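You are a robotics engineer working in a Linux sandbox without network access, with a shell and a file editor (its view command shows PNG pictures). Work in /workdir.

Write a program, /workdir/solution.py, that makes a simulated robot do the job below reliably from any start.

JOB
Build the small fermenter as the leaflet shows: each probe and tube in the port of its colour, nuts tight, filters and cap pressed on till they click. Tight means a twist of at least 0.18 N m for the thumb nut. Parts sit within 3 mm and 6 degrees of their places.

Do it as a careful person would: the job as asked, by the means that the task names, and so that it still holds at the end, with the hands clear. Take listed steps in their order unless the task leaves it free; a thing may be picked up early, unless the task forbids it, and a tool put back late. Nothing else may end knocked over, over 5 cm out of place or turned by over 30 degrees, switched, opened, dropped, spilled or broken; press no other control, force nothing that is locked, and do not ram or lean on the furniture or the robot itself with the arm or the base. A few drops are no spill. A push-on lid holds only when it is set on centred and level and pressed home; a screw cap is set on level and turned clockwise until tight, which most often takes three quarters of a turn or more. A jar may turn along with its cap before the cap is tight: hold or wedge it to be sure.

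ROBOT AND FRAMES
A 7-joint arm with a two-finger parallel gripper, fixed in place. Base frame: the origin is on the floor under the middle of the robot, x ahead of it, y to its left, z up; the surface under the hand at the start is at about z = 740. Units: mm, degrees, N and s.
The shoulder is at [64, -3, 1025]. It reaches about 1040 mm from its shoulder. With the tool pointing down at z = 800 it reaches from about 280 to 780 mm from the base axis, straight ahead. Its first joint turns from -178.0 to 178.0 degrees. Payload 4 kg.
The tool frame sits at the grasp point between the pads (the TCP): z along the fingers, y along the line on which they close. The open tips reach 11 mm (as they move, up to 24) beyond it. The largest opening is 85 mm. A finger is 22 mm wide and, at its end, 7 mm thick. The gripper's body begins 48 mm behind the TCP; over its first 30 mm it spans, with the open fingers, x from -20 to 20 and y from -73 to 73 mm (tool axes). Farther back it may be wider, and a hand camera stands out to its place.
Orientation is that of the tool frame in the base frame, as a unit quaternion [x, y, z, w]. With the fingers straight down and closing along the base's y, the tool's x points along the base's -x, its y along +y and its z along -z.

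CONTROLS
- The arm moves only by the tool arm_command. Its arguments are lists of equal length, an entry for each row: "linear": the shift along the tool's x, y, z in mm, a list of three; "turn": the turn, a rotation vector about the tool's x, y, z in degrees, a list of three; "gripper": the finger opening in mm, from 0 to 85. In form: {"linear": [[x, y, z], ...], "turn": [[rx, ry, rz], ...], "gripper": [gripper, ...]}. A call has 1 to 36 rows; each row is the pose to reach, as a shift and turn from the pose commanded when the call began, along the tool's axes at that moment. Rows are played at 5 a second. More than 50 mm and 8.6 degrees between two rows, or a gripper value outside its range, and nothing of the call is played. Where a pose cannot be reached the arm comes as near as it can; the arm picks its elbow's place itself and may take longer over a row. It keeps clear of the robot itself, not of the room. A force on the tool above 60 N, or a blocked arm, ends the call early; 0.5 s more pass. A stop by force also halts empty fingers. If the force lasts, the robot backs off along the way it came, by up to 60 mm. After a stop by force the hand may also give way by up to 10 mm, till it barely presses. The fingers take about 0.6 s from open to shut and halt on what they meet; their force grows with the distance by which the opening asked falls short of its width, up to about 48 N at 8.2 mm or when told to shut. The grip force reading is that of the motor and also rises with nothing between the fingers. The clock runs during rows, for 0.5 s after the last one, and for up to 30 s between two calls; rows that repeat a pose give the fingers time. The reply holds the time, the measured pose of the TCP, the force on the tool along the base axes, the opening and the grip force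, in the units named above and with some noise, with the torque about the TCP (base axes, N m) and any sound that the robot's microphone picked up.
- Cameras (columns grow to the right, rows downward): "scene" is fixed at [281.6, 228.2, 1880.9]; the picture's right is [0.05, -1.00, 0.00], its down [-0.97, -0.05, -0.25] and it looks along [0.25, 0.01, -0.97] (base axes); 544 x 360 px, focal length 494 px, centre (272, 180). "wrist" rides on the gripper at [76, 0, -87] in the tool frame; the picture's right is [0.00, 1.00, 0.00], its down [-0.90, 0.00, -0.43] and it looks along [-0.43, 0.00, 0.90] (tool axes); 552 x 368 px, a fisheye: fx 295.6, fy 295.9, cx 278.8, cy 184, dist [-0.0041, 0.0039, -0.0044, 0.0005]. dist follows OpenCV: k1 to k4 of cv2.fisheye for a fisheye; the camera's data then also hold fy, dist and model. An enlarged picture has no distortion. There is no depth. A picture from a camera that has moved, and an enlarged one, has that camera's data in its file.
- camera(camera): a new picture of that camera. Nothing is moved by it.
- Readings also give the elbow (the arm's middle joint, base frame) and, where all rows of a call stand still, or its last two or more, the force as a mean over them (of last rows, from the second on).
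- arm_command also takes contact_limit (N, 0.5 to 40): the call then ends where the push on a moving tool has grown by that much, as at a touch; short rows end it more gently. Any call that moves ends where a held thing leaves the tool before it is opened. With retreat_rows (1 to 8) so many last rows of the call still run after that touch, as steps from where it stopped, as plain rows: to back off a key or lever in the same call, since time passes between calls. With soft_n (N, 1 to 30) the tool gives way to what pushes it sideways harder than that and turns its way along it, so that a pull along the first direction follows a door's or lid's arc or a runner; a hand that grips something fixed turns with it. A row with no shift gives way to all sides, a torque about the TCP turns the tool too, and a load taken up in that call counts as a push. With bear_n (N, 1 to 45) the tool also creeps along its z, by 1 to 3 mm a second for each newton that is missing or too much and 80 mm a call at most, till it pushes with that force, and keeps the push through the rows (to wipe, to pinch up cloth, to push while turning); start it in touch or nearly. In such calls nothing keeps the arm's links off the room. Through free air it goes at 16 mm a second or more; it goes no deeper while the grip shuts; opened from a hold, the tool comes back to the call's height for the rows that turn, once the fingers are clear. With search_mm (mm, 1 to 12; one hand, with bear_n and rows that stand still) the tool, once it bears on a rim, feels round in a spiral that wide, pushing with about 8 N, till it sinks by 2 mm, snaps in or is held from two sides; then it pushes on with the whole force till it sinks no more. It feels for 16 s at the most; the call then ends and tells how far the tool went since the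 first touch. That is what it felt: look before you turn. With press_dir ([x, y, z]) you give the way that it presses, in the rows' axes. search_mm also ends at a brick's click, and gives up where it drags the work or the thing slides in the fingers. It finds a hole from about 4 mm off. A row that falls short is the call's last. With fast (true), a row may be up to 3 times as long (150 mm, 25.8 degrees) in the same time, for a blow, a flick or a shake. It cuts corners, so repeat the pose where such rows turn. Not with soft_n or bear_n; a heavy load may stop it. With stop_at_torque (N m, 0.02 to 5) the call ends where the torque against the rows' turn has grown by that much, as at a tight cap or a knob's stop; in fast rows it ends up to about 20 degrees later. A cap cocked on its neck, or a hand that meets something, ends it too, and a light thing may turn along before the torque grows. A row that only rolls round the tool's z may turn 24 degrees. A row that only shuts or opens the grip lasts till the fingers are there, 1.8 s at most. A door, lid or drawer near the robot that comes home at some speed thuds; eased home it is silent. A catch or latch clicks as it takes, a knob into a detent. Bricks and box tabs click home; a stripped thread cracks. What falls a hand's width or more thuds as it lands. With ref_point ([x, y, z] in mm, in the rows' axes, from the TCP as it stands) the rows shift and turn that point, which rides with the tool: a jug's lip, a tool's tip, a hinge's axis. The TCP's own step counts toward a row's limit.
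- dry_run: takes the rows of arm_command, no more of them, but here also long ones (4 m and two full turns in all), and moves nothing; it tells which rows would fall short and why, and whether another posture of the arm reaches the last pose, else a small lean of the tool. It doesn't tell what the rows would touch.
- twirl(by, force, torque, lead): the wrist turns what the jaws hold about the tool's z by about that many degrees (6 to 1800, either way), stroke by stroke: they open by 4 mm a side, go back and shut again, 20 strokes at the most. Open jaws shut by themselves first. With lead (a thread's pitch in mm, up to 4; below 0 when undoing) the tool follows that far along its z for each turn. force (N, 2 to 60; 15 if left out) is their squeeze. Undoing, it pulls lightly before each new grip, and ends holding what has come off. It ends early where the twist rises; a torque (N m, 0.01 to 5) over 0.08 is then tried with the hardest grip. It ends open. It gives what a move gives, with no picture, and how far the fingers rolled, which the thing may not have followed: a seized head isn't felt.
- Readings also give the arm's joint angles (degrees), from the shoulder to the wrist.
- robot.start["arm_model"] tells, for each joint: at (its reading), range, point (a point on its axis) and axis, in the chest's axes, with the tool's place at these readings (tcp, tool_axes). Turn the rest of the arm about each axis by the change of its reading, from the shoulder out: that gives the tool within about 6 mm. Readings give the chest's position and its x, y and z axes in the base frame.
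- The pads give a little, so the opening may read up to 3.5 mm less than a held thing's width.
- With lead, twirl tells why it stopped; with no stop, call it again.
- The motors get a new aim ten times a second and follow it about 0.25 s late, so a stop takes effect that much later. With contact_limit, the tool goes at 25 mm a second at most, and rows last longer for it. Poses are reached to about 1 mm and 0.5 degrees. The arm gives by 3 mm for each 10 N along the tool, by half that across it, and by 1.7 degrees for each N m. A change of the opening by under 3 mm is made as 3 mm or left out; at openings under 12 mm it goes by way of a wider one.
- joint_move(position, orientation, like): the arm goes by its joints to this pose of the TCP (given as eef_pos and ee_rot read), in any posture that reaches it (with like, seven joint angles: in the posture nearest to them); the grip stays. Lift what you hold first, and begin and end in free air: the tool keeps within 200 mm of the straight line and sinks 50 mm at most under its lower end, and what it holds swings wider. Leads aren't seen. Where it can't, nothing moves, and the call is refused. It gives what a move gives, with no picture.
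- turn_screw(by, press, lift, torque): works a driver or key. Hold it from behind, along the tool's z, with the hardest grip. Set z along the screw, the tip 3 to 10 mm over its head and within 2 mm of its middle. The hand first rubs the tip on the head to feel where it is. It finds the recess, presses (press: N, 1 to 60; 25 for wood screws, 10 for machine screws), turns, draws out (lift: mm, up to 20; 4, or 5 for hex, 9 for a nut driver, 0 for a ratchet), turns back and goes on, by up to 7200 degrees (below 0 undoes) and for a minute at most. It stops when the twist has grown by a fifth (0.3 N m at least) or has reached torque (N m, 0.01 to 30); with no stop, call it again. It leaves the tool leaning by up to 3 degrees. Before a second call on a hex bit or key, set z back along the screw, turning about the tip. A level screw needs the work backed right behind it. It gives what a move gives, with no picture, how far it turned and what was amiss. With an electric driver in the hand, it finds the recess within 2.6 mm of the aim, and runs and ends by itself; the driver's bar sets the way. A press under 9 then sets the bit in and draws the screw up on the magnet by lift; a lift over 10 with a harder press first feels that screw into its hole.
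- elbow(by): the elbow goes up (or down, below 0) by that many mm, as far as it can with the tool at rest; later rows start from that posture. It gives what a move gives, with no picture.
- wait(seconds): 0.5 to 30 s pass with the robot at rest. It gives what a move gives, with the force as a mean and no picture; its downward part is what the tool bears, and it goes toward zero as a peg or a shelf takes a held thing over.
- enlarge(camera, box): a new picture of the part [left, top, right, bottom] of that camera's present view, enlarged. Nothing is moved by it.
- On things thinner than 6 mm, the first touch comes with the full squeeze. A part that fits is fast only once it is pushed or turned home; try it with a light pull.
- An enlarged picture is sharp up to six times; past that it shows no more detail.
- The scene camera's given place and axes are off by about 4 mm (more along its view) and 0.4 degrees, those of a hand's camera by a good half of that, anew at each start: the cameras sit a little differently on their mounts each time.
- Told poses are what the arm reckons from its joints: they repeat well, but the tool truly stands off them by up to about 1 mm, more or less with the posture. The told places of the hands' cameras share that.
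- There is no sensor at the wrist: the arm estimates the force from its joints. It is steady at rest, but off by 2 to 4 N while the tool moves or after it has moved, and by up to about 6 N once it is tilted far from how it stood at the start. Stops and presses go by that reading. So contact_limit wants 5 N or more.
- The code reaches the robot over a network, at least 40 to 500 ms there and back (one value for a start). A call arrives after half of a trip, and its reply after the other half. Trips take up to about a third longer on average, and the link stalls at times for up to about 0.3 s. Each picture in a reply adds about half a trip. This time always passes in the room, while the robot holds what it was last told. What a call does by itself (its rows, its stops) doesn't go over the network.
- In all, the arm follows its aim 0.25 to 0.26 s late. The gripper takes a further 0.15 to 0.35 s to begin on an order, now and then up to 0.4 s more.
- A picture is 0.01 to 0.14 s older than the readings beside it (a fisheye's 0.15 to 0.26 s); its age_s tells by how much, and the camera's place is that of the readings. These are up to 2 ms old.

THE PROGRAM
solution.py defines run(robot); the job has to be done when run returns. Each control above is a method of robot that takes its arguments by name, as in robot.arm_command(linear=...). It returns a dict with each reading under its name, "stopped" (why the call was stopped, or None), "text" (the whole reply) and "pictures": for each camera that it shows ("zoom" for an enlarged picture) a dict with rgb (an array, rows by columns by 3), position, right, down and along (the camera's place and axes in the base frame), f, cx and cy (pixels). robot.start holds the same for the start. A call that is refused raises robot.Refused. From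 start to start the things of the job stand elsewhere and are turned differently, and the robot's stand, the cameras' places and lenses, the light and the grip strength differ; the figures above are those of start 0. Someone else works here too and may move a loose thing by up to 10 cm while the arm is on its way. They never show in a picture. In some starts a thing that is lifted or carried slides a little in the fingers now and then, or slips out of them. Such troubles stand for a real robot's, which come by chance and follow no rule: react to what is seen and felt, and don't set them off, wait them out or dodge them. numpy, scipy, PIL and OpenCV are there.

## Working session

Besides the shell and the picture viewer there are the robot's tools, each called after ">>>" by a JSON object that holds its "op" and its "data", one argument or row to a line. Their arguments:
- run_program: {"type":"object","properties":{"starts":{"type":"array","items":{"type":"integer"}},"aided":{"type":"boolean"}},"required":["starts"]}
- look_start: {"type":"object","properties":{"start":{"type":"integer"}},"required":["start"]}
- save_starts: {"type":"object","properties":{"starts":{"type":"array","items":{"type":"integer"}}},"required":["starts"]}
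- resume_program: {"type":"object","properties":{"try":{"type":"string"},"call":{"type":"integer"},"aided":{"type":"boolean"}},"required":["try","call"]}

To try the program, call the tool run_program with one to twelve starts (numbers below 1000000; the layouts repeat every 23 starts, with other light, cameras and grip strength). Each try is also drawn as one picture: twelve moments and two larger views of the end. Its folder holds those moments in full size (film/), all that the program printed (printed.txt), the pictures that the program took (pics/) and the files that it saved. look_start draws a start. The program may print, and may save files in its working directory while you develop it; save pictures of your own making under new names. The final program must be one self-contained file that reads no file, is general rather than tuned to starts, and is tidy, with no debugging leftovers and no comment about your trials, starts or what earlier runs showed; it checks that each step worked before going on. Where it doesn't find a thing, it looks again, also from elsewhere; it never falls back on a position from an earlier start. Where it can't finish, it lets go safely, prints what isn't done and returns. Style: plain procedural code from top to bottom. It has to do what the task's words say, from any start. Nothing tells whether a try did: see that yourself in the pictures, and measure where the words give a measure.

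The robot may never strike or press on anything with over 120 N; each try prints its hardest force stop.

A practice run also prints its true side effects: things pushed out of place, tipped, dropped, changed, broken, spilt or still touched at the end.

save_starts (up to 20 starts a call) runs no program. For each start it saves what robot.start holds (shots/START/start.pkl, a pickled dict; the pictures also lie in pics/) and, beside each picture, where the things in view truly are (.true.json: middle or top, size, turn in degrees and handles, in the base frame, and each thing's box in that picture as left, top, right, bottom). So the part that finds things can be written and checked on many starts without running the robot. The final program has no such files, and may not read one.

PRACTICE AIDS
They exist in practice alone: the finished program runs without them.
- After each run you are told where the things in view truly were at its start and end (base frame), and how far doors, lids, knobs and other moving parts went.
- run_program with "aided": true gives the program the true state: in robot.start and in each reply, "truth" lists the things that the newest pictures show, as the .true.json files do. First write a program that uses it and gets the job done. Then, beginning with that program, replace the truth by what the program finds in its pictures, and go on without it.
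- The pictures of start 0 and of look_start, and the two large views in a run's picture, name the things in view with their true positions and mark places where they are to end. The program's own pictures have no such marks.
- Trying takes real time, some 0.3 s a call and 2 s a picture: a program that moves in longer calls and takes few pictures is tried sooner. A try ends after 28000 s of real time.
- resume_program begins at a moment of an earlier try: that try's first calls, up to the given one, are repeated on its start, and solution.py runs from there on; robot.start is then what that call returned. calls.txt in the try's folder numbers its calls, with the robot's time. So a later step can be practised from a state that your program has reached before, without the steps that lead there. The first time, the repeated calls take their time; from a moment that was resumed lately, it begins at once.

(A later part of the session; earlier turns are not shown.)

```bash
cd /workdir; cat dev/hooks.py dev/build.py dev/dl.py dev/xb.py lg.sh sm.py dev/ed.py
```

```text
# ================= dev hooks =================
import pickle,time,base64,zlib
np.set_printoptions(legacy='1.25',suppress=True,linewidth=200,precision=2)
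DEV=dict(calls=CALL0,n=0,log=open('log.txt','w'))
def log(*a):
    print('[%d t%.0f w%.0f]'%(DEV['calls'],STATE['reading']['clock'] if 'reading' in STATE else 0,time.time()%10000),*a,file=DEV['log'],flush=True)
def tilt(F): return np.degrees(F[:2,2])
class Spy:
    def __init__(s,r): s._r=r;s.Refused=r.Refused;s.start=r.start
    def __getattr__(s,name):
        f=getattr(s._r,name)
        def g(**k):
            DEV['calls']+=1
            try: r=f(**k)
            except s._r.Refused as e:
                DEV['calls']-=1;log('REFUSED',name,str(e)[:300]);raise
            ex={a:b for a,b in k.items() if a not in('linear','turn','gripper','position','orientation','like','box','camera')}
            txt=[l for l in r['text'].split('\n') if l and l.split(':')[0] not in('clock','eef_pos','ee_rot','force','moment','opening','grip_force','joint angles','elbow','chest position','chest axes','mean force') and not l.startswith('joints allow')]
            if r.get('truth'): DEV['truth']=r['truth']
            if name!='enlarge' and (ex and 'stop_at_torque' not in ex or r['stopped'] and 'stop_at_torque' not in ex or r.get('heard') or np.linalg.norm(r['force'])>15 or VERBOSE):
                log('   ',name,ex,'pos',np.array(r['eef_pos']),'F',r['force'],'M',r.get('moment'),'op',r['opening'],' | '.join(txt)[:400])
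            return r
        return g
_fit=fit
def fit(pic,model,foot,frame,*a,**k):
    f,F,s=_fit(pic,model,foot,frame,*a,**k)
    DEV['n']+=1;n=DEV['calls']
    im=pic['rgb'].copy()
    for u in project(pic,model(f,F)[:,:3])-.5:
        if abs(u).max()<5000:cv2.circle(im,(int(u[0]*8),int(u[1]*8)),5,(255,0,255),-1,cv2.LINE_AA,3)
    cv2.imwrite('f%03d_%03d.jpg'%(n,DEV['n']),im[...,::-1],[1,92])
    log('  fit f%03d_%03d'%(n,DEV['n']),f,'d',f-foot,'tilt',tilt(F),'yaw %.1f s %.2f'%(bearing(F[:,0]),s))
    return f,F,s
_enl=enlarged
def enlarged(box):
    p=_enl(box)
    q=dict(p,rgb=cv2.imencode('.jpg',p['rgb'],[1,97])[1],tcp=STATE['position'],F=STATE['frame'],things=STATE['things'],white=STATE.get('white'),corr=STATE['correction'],truth=DEV.get('truth'))
    pickle.dump(q,open('q%03d.pkl'%DEV['calls'],'wb'));return p
def checkpoint(name):
    pickle.dump((DEV['calls'],{k:v for k,v in STATE.items() if k not in('robot','reading')},{k:(v if k!='rgb' else v*0) for k,v in STATE['robot'].start['pictures']['wrist'].items()}),open('ck_%s.pkl'%name.replace(' ','_'),'wb'));log('== checkpoint',name)
def restore(robot):
    _,st,lens=pickle.loads(zlib.decompress(base64.b64decode(RESUME)))
    STATE.update(st);STATE['robot']=robot;STATE.setdefault('heard','');STATE.setdefault('park',(np.array([400.0, 170.0, 1180.0]), hand_frame(0, 26)));note(robot.start)
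    robot.start=dict(robot.start,pictures={'wrist':lens})
def traced(name,show=lambda r:r):
    f=globals()[name]
    def g(*a,**k):
        t=time.time();r=f(*a,**k);log(name,*[x['kind'] if isinstance(x,dict) and 'kind' in x else x for x in a if isinstance(x,str) or isinstance(x,dict) and 'kind' in x],'->',show(r),'%.1fs'%(time.time()-t));return r
    globals()[name]=g
traced('plan_grip',lambda r:r and {k:(round(float(v),1) if k!='offset' else v) for k,v in r.items()})
traced('resight');traced('confirm');traced('insert');traced('in_place');traced('plan_strokes');traced('helpful_turn');traced('put_aside');traced('find_assembly')
traced('take');traced('take_toppled');traced('turn_nut',lambda r:round(r))
traced('examine',lambda r:[(round(x[0],2),x[1][:2].round(),round(tilt_of(x[2]))) for x in sorted(r,key=lambda x:-x[0])[:3]])
traced('plan_raising',lambda r:r and {k:np.round(np.hstack([v]) if k!='take' else np.hstack(v),1) for k,v in r.items()})
_seek=seek
def seek(t):
    r=_seek(t);tr=min(DEV.get('truth') or [dict(name='',centre=[0,0,0])],key=lambda x:span(x['centre'],middle_of(t)))
    log('seek',t['kind'],'-> %.2f'%r,middle_of(t),'tilt %.0f toward %.0f'%(tilt_of(t['frame']),yaw_of(t)),'| truth',tr['name'],tr['centre'],tr.get('tilt'));return r
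traced('calibrate',lambda r:(r,STATE['correction']))
traced('check_load',lambda r:(r,STATE['held']['grip'][0],Rotation.from_matrix(STATE['held']['grip'][1]).apply([0,0,1])*57.3))
traced('survey',lambda r:[(t['kind'],t['foot'][:2].round()) for t in STATE['things']])

_install,_begin,_run=install,begin,run
def install(step):
    i=STEPS.index(step)
    if i<STATE.get('done',0): return
    log('==== step',i,step[0]);_install(step);STATE['done']=i+1;checkpoint('%02d'%i)
    if STOP==i: raise RuntimeError('dev stop')
def begin(robot):
    if RESUME: restore(robot)
    else: _begin(robot);checkpoint('begun')
STOP=None
def run(robot):
    try: _run(Spy(robot))
    except BaseException:
        import traceback;log(traceback.format_exc());raise
    log('END')
"""build.py [exp.py] [checkpoint.pkl] : dev build.  build.py final : clean build"""
import sys,glob,pickle,base64,zlib
src=''.join(open(f).read() for f in sorted(glob.glob('/workdir/dev/p[0-9]_*.py')))
a=sys.argv[1:]
if a!=['final']:
    ck=[x for x in a if x.endswith('.pkl')];ex=[x for x in a if x.endswith('.py')]
    n=pickle.load(open(ck[0],'rb'))[0] if ck else 0
    n+=sum(int(x) for x in a if x.lstrip('-').isdigit())
    src+='\nCALL0=%d\nVERBOSE=%d\nRESUME=%r\n'%(n,'v' in a,base64.b64encode(zlib.compress(open(ck[0],'rb').read())).decode() if ck else None)
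    src+=open('/workdir/dev/hooks.py').read()+''.join(open(x).read() for x in ex)
    if ck: print("resume at call",n)
open('/workdir/solution.py','w').write(src.rstrip('\n')+'\n')
compile(src,'solution.py','exec')
import pickle,glob,sys,time
sys.path.insert(0,'/workdir/dev')
from pk import sheet
for f in sorted(glob.glob('/workdir/dev/p[0-9]_*.py')): exec(compile(open(f).read(),f,'exec'))
np.set_printoptions(legacy='1.25',suppress=True,linewidth=200,precision=2)
STARTS=[0,1,2,3,4,5,6,7,11,13,16,19]
def load(n):
    mat,pics,truths,sp=pickle.load(open('/workdir/data/s%d.pkl'%n,'rb'))
    T={}
    for p in pics: p.update(opening=85,held=None)
    for t in truths:
        for x in (t['things'] if isinstance(t,dict) else t or []): T[(x['name'],tuple(x['centre']))]=x
    return mat,pics,list(T.values())
def draw(pic,edges,up=2,im=None,col=(255,0,255)):
    im=cv2.resize(pic['rgb'],None,fx=up,fy=up,interpolation=cv2.INTER_CUBIC) if im is None else im
    for u in project(pic,edges[:,:3])*up-.5:
        if abs(u).max()<5000:cv2.circle(im,(int(u[0]*8),int(u[1]*8)),6,col,-1,cv2.LINE_AA,3)
    return im
STATE['camera_place']=np.array([75.65,0,-87.87]);STATE['camera_axes']=np.array([[0,1,0],[-.9028,0,-.4302],[-.4302,0,.9028]]).T
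def q(run,n):
    p=pickle.load(open(glob.glob('/workdir/runs/%03d_*/q%03d.pkl'%(run,n))[0],'rb'));p['rgb']=cv2.imdecode(p['rgb'],1);return p
def use(p):
    STATE.update(things=p['things'],white=p['white'],position=p['tcp'],frame=p['F'],correction=p['corr'])
def Q(run,s,n):
    p=pickle.load(open('/workdir/runs/%03d_start%d/q%03d.pkl'%(run,s,n),'rb'));p['rgb']=cv2.imdecode(p['rgb'],1);return p
def tile(ims,cols=2,name='/workdir/v.png',scale=1):
    H=max(i.shape[0] for i in ims);W=max(i.shape[1] for i in ims)
    M=np.zeros((-(-len(ims)//cols)*H,cols*W,3),np.uint8)
    for k,i in enumerate(ims): M[k//cols*H:k//cols*H+i.shape[0],k%cols*W:k%cols*W+i.shape[1]]=i
    cv2.imwrite(name,cv2.resize(M[...,::-1],None,fx=scale,fy=scale,interpolation=cv2.INTER_AREA))

_insert,_install2=insert,install
def tighten(nut): pass
def insert(step,plan):
    if DEV.pop('drop',False):
        rng=DEV['rng'];u=rng.uniform(0.0,0.8)
        position,frame=carrying_pose(seat_of(step)+(step[4]+HOVER)*UP,plan['give'],plan['lean'])
        a,b=gates(position,frame);move(a,step=40.0)
        qa,qb=posture(a,STATE['aim_frame']),posture(b,frame)
        swing(*pose_of(qa+u*(qb-qa)));follow_hand()
        keep,held=STATE['opening'],STATE['held'];STATE['held']=None
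        move(STATE['aim']+60*unit((b-a)*[1,1,0]),opening=keep+30,step=20.0)
        move(opening=keep);STATE['held']=held
        log('EVENT drop %.1f'%u)
        raise LookupError('dropped')
    return _insert(step,plan)
NEEDS={'impeller':'shaft','sleeve':'shaft','cap':'harvest tube','white filter':'condenser','blue filter':'sparger'}
def install(step):
    if 'rng' not in DEV: DEV['rng']=np.random.default_rng(int(STATE['robot'].start['pictures']['wrist']['rgb'].sum())%10000)
    kind=step[0]
    if kind in NEEDS and not things(NEEDS[kind],('fitted',)) or step in (STEPS[7],STEPS[8]) or not things(kind,('loose',)): return
    DEV['drop']=kind in FALLEN and DEV['rng'].uniform()<(0.3 if kind in RACK else 0.75)
    try: _install2(step)
    except RuntimeError as e:
        log('EVENT FAILED',e)
        if STATE['held']: put_back()
        if kind in ('plate','gasket'): raise
def fetch(step):
    for attempt in range(6):
        loose = sorted(things(step[0], ("loose",)), key=lambda thing: (not toppled(thing),span(thing["foot"], SHOULDER)))
        thing = loose[0]
        if toppled(thing) and not plan_raising(thing,step): raise RuntimeError('no way')
        plan = raise_part(thing, step) if toppled(thing) else pick_up(thing, step)
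        if plan:
            return plan
        find_again(thing, attempt)
    raise RuntimeError("not taken")
def find_again(thing,attempt):
    if not seek(thing): raise RuntimeError('not found')
#!/bin/bash
# lg.sh run start from to [fit]
f=$(ls -d runs/$(printf %03d $1)_start$2)/log.txt
awk -v a=$3 -v b=$4 '{n=substr($1,2)+0; if($1 !~ /^\[/ || (n>=a && n<=b)) print}' $f | { [ -n "$5" ] && cat || grep -v "  fit "; } | sed -E 's/ w[0-9]+\]/]/; s/the force on the tool changed by as much as was asked.*/force/; s/the torque grew by the amount asked.*/torque/; s/arm_command //; s/ [0-9.]+s$//; s/  +/ /g; s/contact_limit/cl/; s/stop_at_torque/tq/' | cut -c1-200
"""sm.py run : one-line summary per start"""
import re,sys,glob
for d in sorted(glob.glob('/workdir/runs/%03d_*'%int(sys.argv[1])),key=lambda d:int(d.split('start')[1])):
    out=[];strokes=0
    for l in open(d+'/log.txt'):
        m=re.search(r'==== step (\d+) (.*)',l)
        if m: out.append('|%s@%s'%(m.group(2)[:3],l[1:].split()[0]))
        if re.search(r"limit': (9|12|15)",l): out.append('s' if 'stopped' in l else 'i')
        if "'search_mm'" in l: out.append('SEARCH')
        m=re.search(r'\] seek .* -> ([\d.]+) .*tilt (\d+) toward.*truth (.*) \[(.*)\] (\w+)',l)
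        if m: out.append('seek%s/%s(%s)'%(m.group(1)[1:],m.group(2),m.group(5)))
        if 'plan_raising' in l: out.append('noplan' if '-> None' in l else 'R')
        for k,t in (('-> False','F'),('] survey','survey'),('put_aside','aside'),('find_assembly','FA'),('left the tool','SLIP'),('thud','THUD'),('crack','CRACK'),('Traceback','CRASH'),('plan_grip','P'),('] EVENT','E')):
            if k in l:
                if t=='P':
                    m=re.search(r"'cost': ([\d.]+)",l)
                    if m and float(m.group(1))>12: out.append('c%.0f'%float(m.group(1)))
                elif t=='E': out.append('<'+l.split('EVENT ')[1].strip()+'>')
                else: out.append(t if t!='F' else l.split('] ')[1].split()[0]+'!')
        if 'check_load -> (False' in l: out.append('load!')
        m=re.search(r'F \[[^]]* ([\d.]+)\].*heard: snap',l)
        if m: out.append('*%.0f'%float(m.group(1)))
    s=' '.join(out);s=re.sub(r'\|\w+@\d+ i (?=\|)','.',s+' ')
    print(d.split('start')[1],s)
def sub(f,a,b):
    f='/workdir/dev/'+f;s=open(f).read();assert s.count(a)==1,(f,a,s.count(a));open(f,'w').write(s.replace(a,b))
def between(f,a,b,new):
    f='/workdir/dev/'+f;s=open(f).read();i=s.index(a);j=s.index(b,i) if b else len(s);open(f,'w').write(s[:i]+new+s[j:])
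```

```bash
cd /workdir; ./lg.sh 28 4 165 215 fit | cut -c1-190
```

```text
[169 t386] fit f169_090 [641.19 79.92 740. ] d [0.16 0.54 0. ] tilt [0. 0.] yaw 178.2 s 0.59
[169 t386] fit f169_091 [641.21 79.92 740. ] d [0.18 0.55 0. ] tilt [0. 0.] yaw 178.2 s 0.59
[169 t386] fit f169_092 [641.24 79.95 740. ] d [0.21 0.57 0. ] tilt [0. 0.] yaw 178.2 s 0.59
[169 t386] resight -> True
[174 t397] fit f174_093 [611.59 322.04 740. ] d [-0.27 -0.25 0. ] tilt [0. 0.] yaw -87.9 s 0.79
[176 t399] {'cl': 8.0} pos [611.2 321.9 780.2] F [1.2, -0.2, 0.6] M [0.1, 0.21, 0.19] op 44.4 
[179 t406] take plate -> True
[183 t414] fit f183_094 [641.42 80.08 911.88] d [-0.16 0.26 -0.42] tilt [-0.22 0.09] yaw 179.2 s 0.39
[183 t414] fit f183_095 [641.35 80.06 911.74] d [-0.07 -0.02 -0.14] tilt [-0.28 0.13] yaw 179.3 s 0.40
[183 t414] check_load -> (True, array([ 0.11, -0.19, 41.12]), array([ -0.28, -0.03, -57.3 ]))
[185 t417] {'cl': 9.0} pos [641.2 79.7 917.5] F [1.1, 0.4, -1.1] M [-0.04, 0.03, 0.13] op 29.3 stopped in row 10: force
[186 t420] fit f186_096 [641.98 79.69 876.43] d [-0.13 -0.16 -0.12] tilt [-0.38 0.09] yaw 178.6 s 0.39
[186 t420] fit f186_097 [641.98 79.68 876.41] d [-0.01 -0.01 -0.02] tilt [-0.37 0.08] yaw 178.6 s 0.39
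[186 t420] check_load -> (True, array([ 0.08, 0.02, 41.24]), array([ -0.39, 0.06, -57.3 ]))
[187 t420] {'bear_n': 12.0, 'search_mm': 4.0, 'press_dir': [0.004898439983113922, 0.0005831342372883246, 0.999987832546073]} pos [639.8 77.3 914.9] F [2.8, -2.2, 3.0] M [0.1, 0.16, 0.08] op 
[188 t439] {'cl': 9.0} pos [639.5 77.4 914.8] F [2.0, 0.2, -2.4] M [0.21, 0.2, 0.16] op 28.3 stopped in row 3: force
[190 t442] {'cl': 10.0} pos [640. 77.6 953.5] F [2.6, 0.1, -3.7] M [0.06, 0.38, -0.1] op 28.3 
[194 t448] fit f194_098 [641.9 79.57 913.04] d [ 0.11 -0.24 1.03] tilt [-0.14 0.62] yaw 175.0 s 0.29
[194 t448] fit f194_099 [641.63 79.9 914.87] d [0.16 0.07 0.3 ] tilt [0.3 0.32] yaw 172.8 s 0.40
[194 t448] check_load -> (True, array([-0.12, 0.03, 38.39]), array([ -0.28, -0.42, -57.3 ]))
[196 t451] {'cl': 12.0} pos [641.7 79.4 914.7] F [1.7, -1.5, -1.8] M [0.23, 0.22, 0.13] op 28.3 stopped in row 11: force
[197 t454] fit f197_100 [641.67 79.72 876.07] d [-0.49 0.11 -0.25] tilt [-0.09 0.03] yaw 178.2 s 0.41
[197 t454] fit f197_101 [641.63 79.73 875.92] d [-0.04 0.01 -0.15] tilt [-0.07 0.08] yaw 178.3 s 0.41
[197 t454] check_load -> (True, array([-0.61, 0.14, 38.63]), array([ -0.28, -0.4 , -57.3 ]))
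[198 t454] {'bear_n': 12.0, 'search_mm': 4.0, 'press_dir': [0.0048552752402175456, 0.007416641059608528, 0.9999607090969798]} pos [641.1 80.5 912. ] F [1.2, -1.1, 4.2] M [0.18, 0.14, -0.06] 
[199 t473] {'cl': 9.0} pos [640.8 80.4 912. ] F [1.5, -1.2, -0.8] M [0.28, 0.2, 0.13] op 28.3 stopped in row 3: force
[201 t476] {'cl': 10.0} pos [641.8 81. 950.8] F [2.3, -1.8, -1.7] M [0.32, 0.35, -0.08] op 28.3 
[205 t483] fit f205_102 [641.25 79.84 914.09] d [-0.11 0.24 2.2 ] tilt [0.26 0.06] yaw 172.5 s 0.65
[205 t483] fit f205_103 [641.76 79.56 914.88] d [ 0.06 -0.06 0.29] tilt [0.02 0.13] yaw 172.4 s 0.70
[205 t483] check_load -> (True, array([-0.82, -0.04, 36.44]), array([ 0.01, -0.56, -57.3 ]))
[207 t486] {'cl': 15.0} pos [642.2 79.2 886.1] F [1.7, -2.3, -0.6] M [0.3, 0.41, 0.28] op 28.3 
[207 t490] insert -> True
[210 t494] fit f210_104 [641.92 79.83 740. ] d [ 0.73 -0.08 0. ] tilt [0. 0.] yaw 178.2 s 0.56
[210 t494] fit f210_105 [641.93 79.85 740. ] d [ 0.74 -0.06 0. ] tilt [0. 0.] yaw 178.2 s 0.56
[210 t494] fit f210_106 [641.95 79.84 740. ] d [ 0.76 -0.07 0. ] tilt [0. 0.] yaw 178.2 s 0.56
[210 t494] resight -> True
[211 t494] fit f211_107 [642.12 79.76 850. ] d [ 0.19 -0.07 0. ] tilt [0. 0.] yaw 178.3 s 0.61
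[211 t494] in_place plate -> True
[211 t494] confirm plate -> True
[211 t494] == checkpoint 05
[211 t494] ==== step 6 nut
[211 t494] plan_grip nut -> {'cost': 0.2, 'lean': 0.0, 'offset': (0, 0), 'take': 60.0, 'give': 20.0, 'fall': 0.0}
```

```bash
cd /workdir; ./lg.sh 28 2 280 325 fit | cut -c1-190; cat dev/b12.py
```

```text
[283 t498] fit f283_201 [678.56 495.16 740. ] d [0.13 0.13 0. ] tilt [0. 0.] yaw 92.8 s 0.79
[285 t500] {'cl': 8.0} pos [677.2 494.2 782.8] F [-0.9, -0.6, 0.7] M [-0.18, 0.01, 0.32] op 43.8 
[288 t506] take plate -> True
[292 t515] fit f292_202 [673.49 174.07 912.62] d [0.08 0.23 0.46] tilt [ 0.2 -0.27] yaw 172.8 s 0.80
[292 t515] fit f292_203 [673.48 174.11 912.73] d [-0.01 0.04 0.1 ] tilt [ 0.15 -0.37] yaw 172.8 s 0.80
[292 t515] check_load -> (True, array([-12.94, 0.18, 40.87]), array([ 19.31, -0.07, -53.95]))
[294 t518] {'cl': 9.0} pos [674.5 173.2 919.5] F [1.4, 1.2, -0.7] M [-0.45, 0.12, 0.2] op 29.0 stopped in row 10: force
[295 t520] fit f295_204 [674.25 174.74 876.53] d [-0.15 -0.42 -0.41] tilt [-0.16 -0.15] yaw 174.0 s 0.42
[295 t520] fit f295_205 [674.25 174.82 876.06] d [-0. 0.08 -0.47] tilt [ 0.09 -0.6 ] yaw 174.0 s 0.42
[295 t520] check_load -> (True, array([-13.4 , -0.12, 41.14]), array([ 19.25, 0.31, -53.97]))
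[296 t520] {'bear_n': 12.0, 'search_mm': 4.0, 'press_dir': [-0.33704372322141507, 0.0011986586721477246, 0.9414882324566962]} pos [675.1 174.9 917.7] F [-0.6, -0.2, 4.9] M [-0.5, 0.22, 0.39]
[297 t539] {'cl': 9.0} pos [675. 174.9 917.6] F [-0.1, 0.9, -1.0] M [-0.47, -0.22, 0.21] op 28.3 stopped in row 4: force
[299 t541] {'cl': 10.0} pos [674.8 175.7 955.1] F [-0.3, 0.5, -4.5] M [-0.29, -0.1, 0.18] op 28.3 
[303 t547] fit f303_206 [673.4 174.19 912.48] d [ 0.24 -0.04 0.89] tilt [ 0.2 -0.7] yaw 168.4 s 0.38
[303 t547] fit f303_207 [673.5 173.96 913.48] d [ 0.05 -0.06 0.5 ] tilt [ 0.04 -0.08] yaw 163.5 s 0.79
[303 t547] check_load -> (True, array([-13.11, 0.12, 39.24]), array([ 19.03, 0.15, -54.05]))
[305 t550] {'cl': 12.0} pos [673.6 173.8 891.7] F [1.4, 1.4, -0.9] M [-0.42, 0.14, 0.29] op 28.3 
[305 t554] insert -> True
[308 t557] fit f308_208 [673.21 174.47 740. ] d [-0.12 -0.02 0. ] tilt [0. 0.] yaw 173.1 s 0.66
[308 t557] fit f308_209 [673.19 174.45 740. ] d [-0.14 -0.04 0. ] tilt [0. 0.] yaw 173.1 s 0.66
[308 t557] fit f308_210 [673.2 174.46 740. ] d [-0.13 -0.03 0. ] tilt [0. 0.] yaw 173.1 s 0.66
[308 t557] resight -> True
[309 t557] fit f309_211 [673.09 174.41 850. ] d [-0.12 -0.05 0. ] tilt [0. 0.] yaw 172.9 s 0.70
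[309 t557] in_place plate -> True
[309 t557] confirm plate -> True
[309 t557] == checkpoint 05
[309 t557] ==== step 6 nut
[309 t557] plan_grip nut -> {'cost': 0.2, 'lean': 0.0, 'offset': (0, 0), 'take': 30.0, 'give': 10.0, 'fall': 0.0}
[314 t569] fit f314_212 [476.98 196.82 740. ] d [0.37 0.24 0. ] tilt [0. 0.] yaw 0.0 s 0.65
[316 t571] {'cl': 8.0} pos [477.2 196.9 767.2] F [0.6, 0.0, -1.1] M [-0.27, 0.03, 0.24] op 40.2 
[319 t577] take nut -> True
[323 t582] {} pos [611.1 140.9 962.4] F [-0.6, 0.4, -0.7] M [-0.36, -0.26, 0.13] op 15.7 heard: thud
[323 t583] EVENT drop 0.5
import re,glob,numpy as np
for f in sorted(glob.glob('runs/02[468]_start*/log.txt')):
    L=open(f).read().split('\n');kind=''
    for i,l in enumerate(L):
        m=re.search(r'==== step \d+ (.*)',l)
        if m: kind=m.group(1)
        if 'check_load ->' in l:
            P=[]
            for x in L[i-2:i]:
                m=re.search(r'fit (\S+) \[(.*?)\] d \[(.*?)\] tilt \[(.*?)\] yaw \S+ s (\S+)',x)
                P.append((m.group(1),np.array(m.group(2).split(),float),np.array(m.group(4).split(),float),float(m.group(5))))
            d=P[1][1]-P[0][1]
            if P[1][3]>P[0][3]+.07 and np.linalg.norm(d)>1.5 or P[0][3]<.42: print(f[5:-8],kind,P[0][0],'d',d.round(1),'tilt',(P[1][2]-P[0][2]).round(1),P[0][3],P[1][3])
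```

```bash
cd /workdir; ./lg.sh 28 6 60 130 fit | cut -c1-170; python dev/b12.py | grep -v impeller | cut -c1-120
```

```text
[60 t128] fit f060_033 [620.15 210.39 740. ] d [2.58 2.21 0. ] tilt [0. 0.] yaw -94.3 s 0.67
[60 t128] fit f060_034 [620.14 210.38 740. ] d [2.57 2.2 0. ] tilt [0. 0.] yaw -94.3 s 0.67
[60 t128] fit f060_035 [620.13 210.39 740. ] d [2.56 2.21 0. ] tilt [0. 0.] yaw -94.3 s 0.67
[60 t128] resight -> True
[60 t128] find_assembly -> None
[60 t128] == checkpoint begun
[60 t128] ==== step 0 shaft
[60 t128] plan_grip shaft -> {'cost': 0.2, 'lean': 3.0, 'offset': (0, 0), 'take': 0.0, 'give': 20.0, 'fall': 0.0}
[64 t135] fit f064_036 [ 702.83 -119.44 745. ] d [ 2.16 -3.88 0. ] tilt [0.22 0.08] yaw -0.0 s 0.69
[66 t136] {'cl': 8.0} pos [ 703.7 -119. 873.8] F [2.0, -1.2, 0.6] M [0.17, 0.49, 0.18] op 22.8 
[69 t142] take shaft -> True
[73 t148] fit f073_037 [618.43 209.04 802.73] d [-2.01 -0.94 -0.08] tilt [0.67 0.43] yaw 19.7 s 0.57
[73 t148] fit f073_038 [617.87 208.89 789.71] d [-0.79 -0.2 -2.33] tilt [0.34 0.23] yaw 19.7 s 0.59
[73 t148] check_load -> (True, array([ -9.9 , 0.33, 128.94]), array([ 3.9 , -0.03, -57.17]))
[74 t148] fit f074_039 [620.07 210.39 740. ] d [-0.08 0.01 0. ] tilt [0. 0.] yaw -94.4 s 0.66
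[74 t148] fit f074_040 [620.07 210.42 740. ] d [-0.08 0.03 0. ] tilt [0. 0.] yaw -94.5 s 0.66
[74 t148] fit f074_041 [620.05 210.4 740. ] d [-0.1 0.01 0. ] tilt [0. 0.] yaw -94.4 s 0.66
[74 t148] resight -> True
[76 t150] {'cl': 9.0} pos [621.1 211.3 905.1] F [0.8, -1.0, 1.1] M [-0.15, 0.19, 0.0] op 8.1 stopped in row 7: force
[77 t152] fit f077_042 [620.1 210.78 776.21] d [-0.81 -0.3 -0.09] tilt [-0.09 0.03] yaw 19.7 s 0.56
[77 t152] fit f077_043 [619.99 210.77 775.41] d [0.19 0.1 1.02] tilt [-2.12 -0.73] yaw 19.7 s 0.57
[77 t152] check_load -> (True, array([-10.76, 0.34, 128.97]), array([ 4.03, -0.06, -57.16]))
[78 t152] {'bear_n': 12.0, 'search_mm': 4.0, 'press_dir': [-0.06799519941861037, 0.0004935988018071371, 0.9976855262136692]} pos [617.3 208.3 904.3] F [9.1, 1.3, 7.1] M [
[79 t171] {'cl': 9.0} pos [617.5 208.3 904.3] F [1.8, -1.2, 0.9] M [0.2, 0.54, 0.23] op 7.5 stopped in row 4: force
[81 t173] {'cl': 10.0} pos [617.2 208.1 930.9] F [1.2, -0.7, -0.2] M [0.04, 0.35, -0.03] op 7.5 
[85 t179] fit f085_044 [620.82 210.51 802.43] d [-0.38 0.5 -0.02] tilt [-0.06 -0.04] yaw 20.1 s 0.57
[85 t179] fit f085_045 [621.79 211.02 790.74] d [ 0.96 0.56 -1.73] tilt [-1.12 -0.61] yaw 20.1 s 0.58
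[85 t179] check_load -> (True, array([-10.94, -0.26, 128.98]), array([ 4.01, 0.24, -57.16]))
[86 t179] fit f086_046 [620.14 210.13 740. ] d [ 0.07 -0.26 0. ] tilt [0. 0.] yaw -94.4 s 0.66
[86 t179] fit f086_047 [620.16 210.15 740. ] d [ 0.09 -0.25 0. ] tilt [0. 0.] yaw -94.4 s 0.66
[86 t179] fit f086_048 [620.15 210.16 740. ] d [ 0.08 -0.24 0. ] tilt [0. 0.] yaw -94.4 s 0.66
[86 t179] resight -> True
[88 t182] {'cl': 12.0} pos [622.5 211.7 904.9] F [0.6, -1.7, 1.4] M [0.17, 0.38, 0.03] op 7.5 stopped in row 8: force
[89 t184] fit f089_049 [620.28 210.18 775.86] d [-0.98 -0.62 -0.03] tilt [0.41 0.2 ] yaw 19.6 s 0.57
[89 t184] fit f089_050 [620.61 210.3 776.18] d [0.34 0.12 1.47] tilt [-1.52 -0.49] yaw 19.6 s 0.57
[89 t184] check_load -> (True, array([-12.08, -0.01, 128.93]), array([ 4.4 , 0.13, -57.13]))
[90 t184] {'bear_n': 12.0, 'search_mm': 4.0, 'press_dir': [-0.06991654253836456, -0.0041947351399308636, 0.9975440247310327]} pos [619.4 211.1 903.9] F [0.9, -1.3, 9.7] M
[91 t202] {'cl': 9.0} pos [620. 211. 903.9] F [0.4, -1.0, 0.5] M [-0.04, 0.45, 0.14] op 7.5 stopped in row 5: force
[93 t205] {'cl': 10.0} pos [620.7 210.9 930.7] F [0.5, -0.5, -0.3] M [-0.04, 0.27, 0.11] op 7.5 
[97 t211] fit f097_051 [617.69 209.1 802.32] d [-3.15 -1.36 0.16] tilt [1.1 0.42] yaw 19.8 s 0.58
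[97 t211] fit f097_052 [618.49 209.4 795.06] d [-0.17 -0.05 1.24] tilt [1.54 0.59] yaw 19.8 s 0.59
[97 t211] check_load -> (True, array([-15.47, 0.19, 128.5 ]), array([ 5.68, 0.03, -57.02]))
[101 t217] fit f101_053 [620.11 210.09 740. ] d [-0.03 -0.05 0. ] tilt [0. 0.] yaw -94.3 s 0.66
[101 t217] fit f101_054 [620.14 210.04 740. ] d [ 0. -0.09 0. ] tilt [0. 0.] yaw -94.3 s 0.66
[101 t217] fit f101_055 [620.12 210.05 740. ] d [-0.01 -0.09 0. ] tilt [0. 0.] yaw -94.3 s 0.66
[101 t217] resight -> True
[101 t217] find_assembly -> None
[104 t221] fit f104_056 [622.56 210.53 802.34] d [ 1.95 0.74 -0.13] tilt [-0.43 -0.02] yaw 19.8 s 0.58
[104 t221] fit f104_057 [622.47 210.47 800.17] d [ 0.17 0.05 -1.42] tilt [-1.07 -0.27] yaw 19.8 s 0.58
[104 t221] check_load -> (True, array([-13.41, 0.17, 128.84]), array([ 5.25, 0.04, -57.06]))
[106 t223] {'cl': 15.0} pos [621.9 211.5 904. ] F [1.6, -0.6, -0.2] M [0.08, 0.4, 0.1] op 7.5 stopped in row 9: force
[107 t226] fit f107_058 [619.8 210.25 774.49] d [-1.94 -0.71 -0.1 ] tilt [0.34 0.15] yaw 19.8 s 0.57
[107 t226] fit f107_059 [620.75 210.56 777.23] d [0.21 0.03 0.72] tilt [-1.86 -0.59] yaw 19.8 s 0.57
[107 t226] check_load -> (True, array([-15.48, 0.17, 128.74]), array([ 5.9 , 0.02, -57. ]))
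[108 t226] {'bear_n': 12.0, 'search_mm': 4.0, 'press_dir': [-0.09167111577945727, -0.000669477134496194, 0.9957891133830072]} pos [617.2 207.8 903. ] F [6.0, 0.6, 6.7] M 
[109 t244] {'cl': 9.0} pos [617.3 207.8 903. ] F [1.3, -1.7, 0.8] M [0.16, 0.46, 0.12] op 7.5 stopped in row 4: force
[111 t246] {'cl': 10.0} pos [617.5 208.3 931.4] F [1.0, -1.2, -0.5] M [0.16, 0.3, -0.03] op 7.5 
[111 t248] insert -> False
[115 t254] fit f115_060 [ 707.1 -119.25 801.68] d [ 3.51 0.88 -0.2 ] tilt [-1.62 -0.24] yaw -0.2 s 0.54
[115 t254] fit f115_061 [ 707.29 -119.23 801.12] d [-0.56 0.02 -0.29] tilt [-1.75 -0.26] yaw -0.2 s 0.54
[115 t254] check_load -> (True, array([-12.01, -0.71, 129.29]), array([ 4.26, 0.43, -57.14]))
[117 t256] {'cl': 10.0} pos [ 706.2 -119.1 891.9] F [0.7, -0.7, 0.2] M [0.01, 0.22, 0.17] op 7.5 stopped in row 14: force
[123 t269] fit f123_062 [620.25 210.52 740. ] d [0.14 0.44 0. ] tilt [0. 0.] yaw -94.3 s 0.66
[123 t269] fit f123_063 [620.24 210.53 740. ] d [0.13 0.44 0. ] tilt [0. 0.] yaw -94.3 s 0.66
[123 t269] fit f123_064 [620.27 210.53 740. ] d [0.16 0.44 0. ] tilt [0. 0.] yaw -94.3 s 0.66
[123 t269] resight -> True
[123 t269] find_assembly -> None
[123 t269] plan_grip shaft -> {'cost': 0.1, 'lean': 3.0, 'offset': (0, 0), 'take': 0.0, 'give': 20.0, 'fall': 0.0}
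[127 t275] fit f127_065 [ 701.96 -119.88 745. ] d [-1.31 -0.59 0. ] tilt [0.2 0.05] yaw -0.2 s 0.66
[129 t277] {'cl': 8.0} pos [ 702.4 -119.5 874.2] F [1.1, -1.0, 1.3] M [0.14, 0.46, 0.19] op 22.5 
024_start11 sleeve f115_042 d [ 0.8  0.3 -1. ] tilt [-1.2 -0.5] 0.17 0.47
024_start6 sleeve f115_042 d [ 0.   0.2 -2.5] tilt [-0.4 -0.1] 0.43 0.55
024_start6 white filter f766_150 d [ 0.3 -0.3 -4.9] tilt [0.3 0.2] 0.06 0.5
026_start14 sleeve f143_055 d [0.9 0.3 1.9] tilt [-1.6 -0.5] 0.3 0.46
026_start15 red probe f604_122 d [ 1.   0.1 -8.3] tilt [-1.3 -0.2] 0.39 0.63
026_start16 motor f643_144 d [-7.9  2.9  3.5] tilt [ 4.7 -1.9] 0.25 0.41
026_start16 motor f649_147 d [-3.1  1.7  0.6] tilt [ 2.6 -0.8] 0.4 0.41
026_start16 motor f673_150 d [-3.4 -0.5 -6.2] tilt [4.1 0.3] 0.44 0.81
026_start16 cap f694_156 d [-0.9 -0.1 -0.3] tilt [-0.3 -0.2] 0.22 0.58
026_start4 blue filter f780_179 d [-0.1  0.9 -0.4] tilt [0.3 0.1] 0.27 0.66
026_start7 nut f409_099 d [ 2.2 -5.3  1.2] tilt [-3.9  8.3] 0.16 0.48
026_start7 condenser f671_145 d [1.1 0.6 0.5] tilt [-1.5 -1. ] 0.36 0.56
026_start7 motor f734_163 d [-5.7  2.   4.3] tilt [ 2.8 -1.5] 0.28 0.46
026_start7 motor f764_169 d [5.1 2.5 2.3] tilt [-1.6 -2.9] 0.23 0.49
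026_start7 motor f824_178 d [-11.6   1.2   3. ] tilt [ 7.7 -1. ] 0.26 0.48
026_start7 motor f830_181 d [ 1.5 -1.7 -4.4] tilt [-0.6  1. ] 0.45 0.8
026_start7 white filter f922_199 d [-0.9 -0.6  0.1] tilt [0.1 0.6] 0.27 0.64
026_start9 nut f409_096 d [ 2.1  1.7 -0.2] tilt [-1.5 -0.4] 0.12 0.61
028_start1 sleeve f134_067 d [0.1 0.  0.1] tilt [0.  0.1] 0.41 0.41
028_start2 plate f303_206 d [ 0.1 -0.2  1. ] tilt [-0.2  0.6] 0.38 0.79
028_start2 harvest tube f567_345 d [-1.3 -0.9 -4.8] tilt [0.8 0.6] 0.31 0.6
028_start3 sleeve f198_098 d [-0. -0. -0.] tilt [-0.1  0.1] 0.41 0.41
028_start4 sleeve f115_059 d [0. 0. 0.] tilt [-0.   0.1] 0.37 0.36
028_start4 plate f183_094 d [-0.1 -0.  -0.1] tilt [-0.1  0. ] 0.39 0.4
028_start4 plate f186_096 d [ 0. -0. -0.] tilt [ 0. -0.] 0.39 0.39
028_start4 plate f194_098 d [-0.3  0.3  1.8] tilt [ 0.4 -0.3] 0.29 0.4
028_start4 plate f197_100 d [-0.   0.  -0.2] tilt [0. 0.] 0.41 0.41
028_start4 cap f572_273 d [-0.8 -1.  -1.1] tilt [1.1 1.4] 0.26 0.28
028_start6 sleeve f188_092 d [-0.7  0.7 -0.4] tilt [-0.2  0. ] 0.18 0.53
028_start7 cap f380_184 d [-0.7 -0.4  1.7] tilt [-0.4 -0.6] 0.12 0.54
028_start7 cap f413_206 d [0.  0.1 0. ] tilt [-0.2 -0.2] 0.25 0.24
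028_start7 white filter f456_242 d [-0.9 -0.3  0. ] tilt [ 0.2 -0.5] 0.27 0.65
```

```bash
cd /workdir; ./lg.sh 28 0 495 540 | cut -c1-260; echo; ./lg.sh 28 1 370 410| cut -c1-260; echo; ./lg.sh 28 7 476 510| cut -c1-260
```

```text
[499 t959] examine motor -> [(0.67, array([618., 524.]), 90), (0.67, array([618., 524.]), 90), (0.67, array([618., 524.]), 90)]
[502 t968] seek motor -> 0.69 [585.88 540.8 759. ] tilt 90 toward 152 | truth stirrer motor [587.0, 541.0, 759.0] 90
[502 t968] plan_raising motor -> None
[502 t968] EVENT FAILED no way
[502 t968] ==== step 16 cap
[502 t968] plan_grip cap -> {'cost': 1.7, 'lean': -8.0, 'offset': (0, 0), 'take': 10.0, 'give': 10.0, 'fall': 0.0}
[509 t982] {'cl': 8.0} pos [326. 57.7 769.6] F [-0.7, 1.0, -0.6] M [-0.1, -0.19, -0.04] op 31.2 
[512 t988] take cap -> True
[515 t991] {} pos [ 519.5 110.8 1018.3] F [-0.5, -0.2, 0.3] M [0.01, -0.21, 0.02] op 36.8 heard: thud
[516 t994] EVENT drop 0.5
[523 t1000] examine cap -> [(0.57, array([472., 203.]), 90), (0.57, array([472., 203.]), 90), (0.57, array([472., 203.]), 90)]
[526 t1006] seek cap -> 0.51 [473.64 211.53 748.5 ] tilt 90 toward 74 | truth spacer sleeve [412.0, 135.0, 750.0] 0
[526 t1006] plan_raising cap -> {'cost': array([6.5]), 'take': array([180. , 55. , -5. , 4.5]), 'give': array([60.]), 'lean': array([-35.]), 'foot': array([279., 316., 740.]), 'axis': array([0., 0., 1
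[526 t1006] plan_raising cap -> {'cost': array([6.5]), 'take': array([180. , 55. , -5. , 4.5]), 'give': array([60.]), 'lean': array([-35.]), 'foot': array([279., 316., 740.]), 'axis': array([0., 0., 1
[527 t1008] REFUSED joint_move it found no way there; nothing moved
[532 t1025] REFUSED joint_move it found no way there; nothing moved
[535 t1036] REFUSED joint_move it found no way there; nothing moved
[538 t1046] EVENT FAILED the arm did not get where it was sent
[538 t1046] ==== step 17 white filter
[538 t1046] plan_grip white filter -> {'cost': 3.3, 'lean': 25.0, 'offset': (0, 0), 'take': 50.0, 'give': 20.0, 'fall': 0.0}

[370 t710] resight -> True
[372 t713] {'cl': 9.0} pos [616.8 147.2 895.5] F [-0.9, 0.7, 1.3] M [-0.09, -0.01, 0.01] op 17.2 
[372 t721] insert -> True
[375 t724] resight -> True
[376 t724] in_place sparger -> True
[376 t724] confirm sparger -> True
[376 t724] == checkpoint 14
[376 t724] ==== step 15 motor
[376 t724] plan_grip motor -> {'cost': 0.9, 'lean': 10.0, 'offset': (0, 0), 'take': 20.0, 'give': 10.0, 'fall': 0.0}
[383 t737] {'cl': 8.0} pos [735.3 238.9 809.7] F [-0.4, 0.4, 0.7] M [-0.06, -0.05, 0.09] op 52.1 
[386 t743] take motor -> True
[389 t745] {} pos [ 647.6 203.3 1027.9] F [-0.1, -0.3, -0.3] M [0.03, 0.0, 0.14] op 58.0 heard: thud
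[390 t748] EVENT drop 0.1
[397 t753] examine motor -> [(0.0, array([788., 75.]), 0), (0.0, array([796., 320.]), 0), (0.0, array([492., 139.]), 0)]
[403 t762] examine motor -> [(0.6, array([491., 352.]), 90), (0.6, array([491., 352.]), 90), (0.6, array([491., 352.]), 90)]
[406 t771] seek motor -> 0.57 [502.76 318.25 759. ] tilt 90 toward -71 | truth stirrer motor [503.0, 318.0, 759.0] 90
[406 t771] plan_raising motor -> {'cost': array([7.2]), 'take': array([180., -5., 0., 11.]), 'give': array([-60.]), 'lean': array([-5.]), 'foot': array([436. , 356.8, 759. ]), 'axis': array([-0.5, 0.9
[406 t771] plan_raising motor -> {'cost': array([7.2]), 'take': array([180., -5., 0., 11.]), 'give': array([-60.]), 'lean': array([-5.]), 'foot': array([436. , 356.8, 759. ]), 'axis': array([-0.5, 0.9

[476 t915] {} pos [641.4 240.5 966.4] F [-2.6, 0.2, 15.4] M [-0.25, -0.05, 0.12] op 12.0 
[477 t916] {} pos [641.1 240.5 966.3] F [-2.9, 0.6, 18.9] M [-0.32, -0.05, 0.12] op 12.0 
[478 t918] {} pos [641.2 240.5 966.3] F [-4.0, 0.8, 21.0] M [-0.31, -0.12, 0.13] op 12.0 
[479 t919] {} pos [641.4 240.6 966.2] F [-5.2, 0.5, 23.9] M [-0.44, -0.12, 0.1] op 12.0 
[480 t920] {} pos [641.3 240.6 966.2] F [-5.2, 0.4, 26.5] M [-0.42, -0.12, 0.1] op 12.0 
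[481 t922] {} pos [641. 240.7 965.2] F [-6.5, -0.3, 29.0] M [-0.41, -0.1, 0.04] op 12.3 heard: snap
[482 t926] == checkpoint 17
[482 t926] ==== step 18 blue filter
[482 t926] plan_grip blue filter -> {'cost': 1.0, 'lean': 6.0, 'offset': (0, 0), 'take': 60.0, 'give': 310.0, 'fall': 0.0}
[489 t937] {'cl': 8.0} pos [404.6 507.4 774.2] F [-0.9, 0.9, 1.2] M [-0.11, -0.24, 0.15] op 40.0 
[492 t943] take blue filter -> True
[495 t950] {} pos [ 585.2 280.8 1017.9] F [-1.1, 1.6, -0.2] M [-0.18, -0.3, 0.0] op 46.5 heard: thud
[496 t953] EVENT drop 0.8
[502 t960] examine blue filter -> [(0.59, array([511., 381.]), 68), (0.59, array([511., 381.]), 68), (0.0, array([503., 378.]), 0)]
[505 t968] seek blue filter -> 0.59 [500.34 375.92 752.9 ] tilt 68 toward -154 | truth spacer sleeve [423.0, 403.0, 750.0] 0
[505 t968] plan_raising blue filter -> {'cost': array([7.1]), 'take': array([ 0. , -10. , -1.5, 9.5]), 'give': array([-90.]), 'lean': array([58.]), 'foot': array([343., 331., 740.]), 'axis': array([0.
[505 t968] plan_raising blue filter -> {'cost': array([7.1]), 'take': array([ 0. , -10. , -1.5, 9.5]), 'give': array([-90.]), 'lean': array([58.]), 'foot': array([343., 331., 740.]), 'axis': array([0.
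```

```bash
cd /workdir; ./lg.sh 28 1 406 440| cut -c1-260; echo; ./lg.sh 28 7 505 560| cut -c1-260; head -3 runs/028_start0/calls.txt;  sed -n '527,540p' runs/028_start0/calls.txt | cut -c1-250; echo;  sed -n '407,432p' runs/028_start1/calls.txt | cut -c1-250
```

```text
[406 t771] seek motor -> 0.57 [502.76 318.25 759. ] tilt 90 toward -71 | truth stirrer motor [503.0, 318.0, 759.0] 90
[406 t771] plan_raising motor -> {'cost': array([7.2]), 'take': array([180., -5., 0., 11.]), 'give': array([-60.]), 'lean': array([-5.]), 'foot': array([436. , 356.8, 759. ]), 'axis': array([-0.5, 0.9
[406 t771] plan_raising motor -> {'cost': array([7.2]), 'take': array([180., -5., 0., 11.]), 'give': array([-60.]), 'lean': array([-5.]), 'foot': array([436. , 356.8, 759. ]), 'axis': array([-0.5, 0.9
[413 t786] {'cl': 8.0} pos [507.1 305.9 770.8] F [-2.0, -0.2, 0.1] M [0.01, -0.28, 0.13] op 52.5 
[416 t793] take_toppled motor -> True
[420 t806] check_load -> (True, array([49.42, 0.14, 8.52]), array([-57.08, 0.12, 5.03]))
[422 t809] {'cl': 10.0} pos [412. 399.4 771.1] F [-0.5, -0.1, -1.9] M [-0.02, 0.0, 0.14] op 37.2 
[432 t826] examine motor -> [(0.62, array([436., 357.]), 90), (0.62, array([436., 358.]), 90), (0.62, array([436., 357.]), 90)]
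[435 t834] seek motor -> 0.60 [418.23 388.66 759. ] tilt 90 toward 120 | truth stirrer motor [419.0, 388.0, 759.0] 90
[435 t834] plan_raising motor -> {'cost': array([5.6]), 'take': array([180., 55., 0., 11.]), 'give': array([40.]), 'lean': array([-35.]), 'foot': array([403., 358., 740.]), 'axis': array([0., 0., 1.])
[435 t834] plan_raising motor -> {'cost': array([5.6]), 'take': array([180., 55., 0., 11.]), 'give': array([40.]), 'lean': array([-35.]), 'foot': array([403., 358., 740.]), 'axis': array([0., 0., 1.])

[505 t968] seek blue filter -> 0.59 [500.34 375.92 752.9 ] tilt 68 toward -154 | truth spacer sleeve [423.0, 403.0, 750.0] 0
[505 t968] plan_raising blue filter -> {'cost': array([7.1]), 'take': array([ 0. , -10. , -1.5, 9.5]), 'give': array([-90.]), 'lean': array([58.]), 'foot': array([343., 331., 740.]), 'axis': array([0.
[505 t968] plan_raising blue filter -> {'cost': array([7.1]), 'take': array([ 0. , -10. , -1.5, 9.5]), 'give': array([-90.]), 'lean': array([58.]), 'foot': array([343., 331., 740.]), 'axis': array([0.
[512 t988] {'cl': 8.0} pos [495.7 373.3 767.4] F [0.0, 1.2, 0.1] M [-0.02, 0.02, 0.13] op 40.0 
[515 t994] take_toppled blue filter -> True
[516 t997] REFUSED joint_move it found no way there; nothing moved
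[518 t1001] REFUSED joint_move it found no way there; nothing moved
[519 t1003] REFUSED joint_move it found no way there; nothing moved
[521 t1005] REFUSED joint_move it found no way there; nothing moved
[522 t1006] REFUSED joint_move it found no way there; nothing moved
[524 t1009] REFUSED joint_move it found no way there; nothing moved
[525 t1010] EVENT FAILED the arm did not get where it was sent
[528 t1016] check_load -> (True, array([-14.44, 0.16, 22.37]), array([ 48.84, 0.41, -29.96]))
[530 t1019] {'cl': 10.0} pos [495.6 373.2 767.6] F [-2.1, 1.2, 2.7] M [-0.21, -0.4, 0.08] op 25.2 
[535 t1040] END
1 9.2 s joint_move
2 10.4 s arm_command
3 10.5 s enlarge
527 1008.5 s arm_command
528 1014.1 s arm_command
529 1016.0 s arm_command
530 1018.2 s arm_command
531 1020.4 s arm_command
532 1025.2 s joint_move
533 1030.5 s arm_command
534 1031.3 s arm_command
535 1035.8 s joint_move
536 1041.0 s arm_command
537 1041.9 s arm_command
538 1046.5 s joint_move
539 1050.5 s joint_move
540 1052.1 s arm_command

407 776.1 s arm_command
408 781.2 s joint_move
409 783.0 s arm_command
410 785.0 s arm_command
411 785.2 s enlarge
412 786.4 s arm_command
413 788.8 s arm_command
414 789.8 s arm_command
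415 791.2 s arm_command
416 792.6 s arm_command
417 794.4 s arm_command
418 804.0 s joint_move
419 806.2 s arm_command
420 806.3 s enlarge
421 809.4 s arm_command
422 810.8 s arm_command
423 812.0 s arm_command
424 814.0 s arm_command
425 816.4 s arm_command
426 823.2 s joint_move
427 824.8 s arm_command
428 826.0 s arm_command
429 826.1 s enlarge
430 826.5 s enlarge
431 827.0 s enlarge
432 829.3 s enlarge
```

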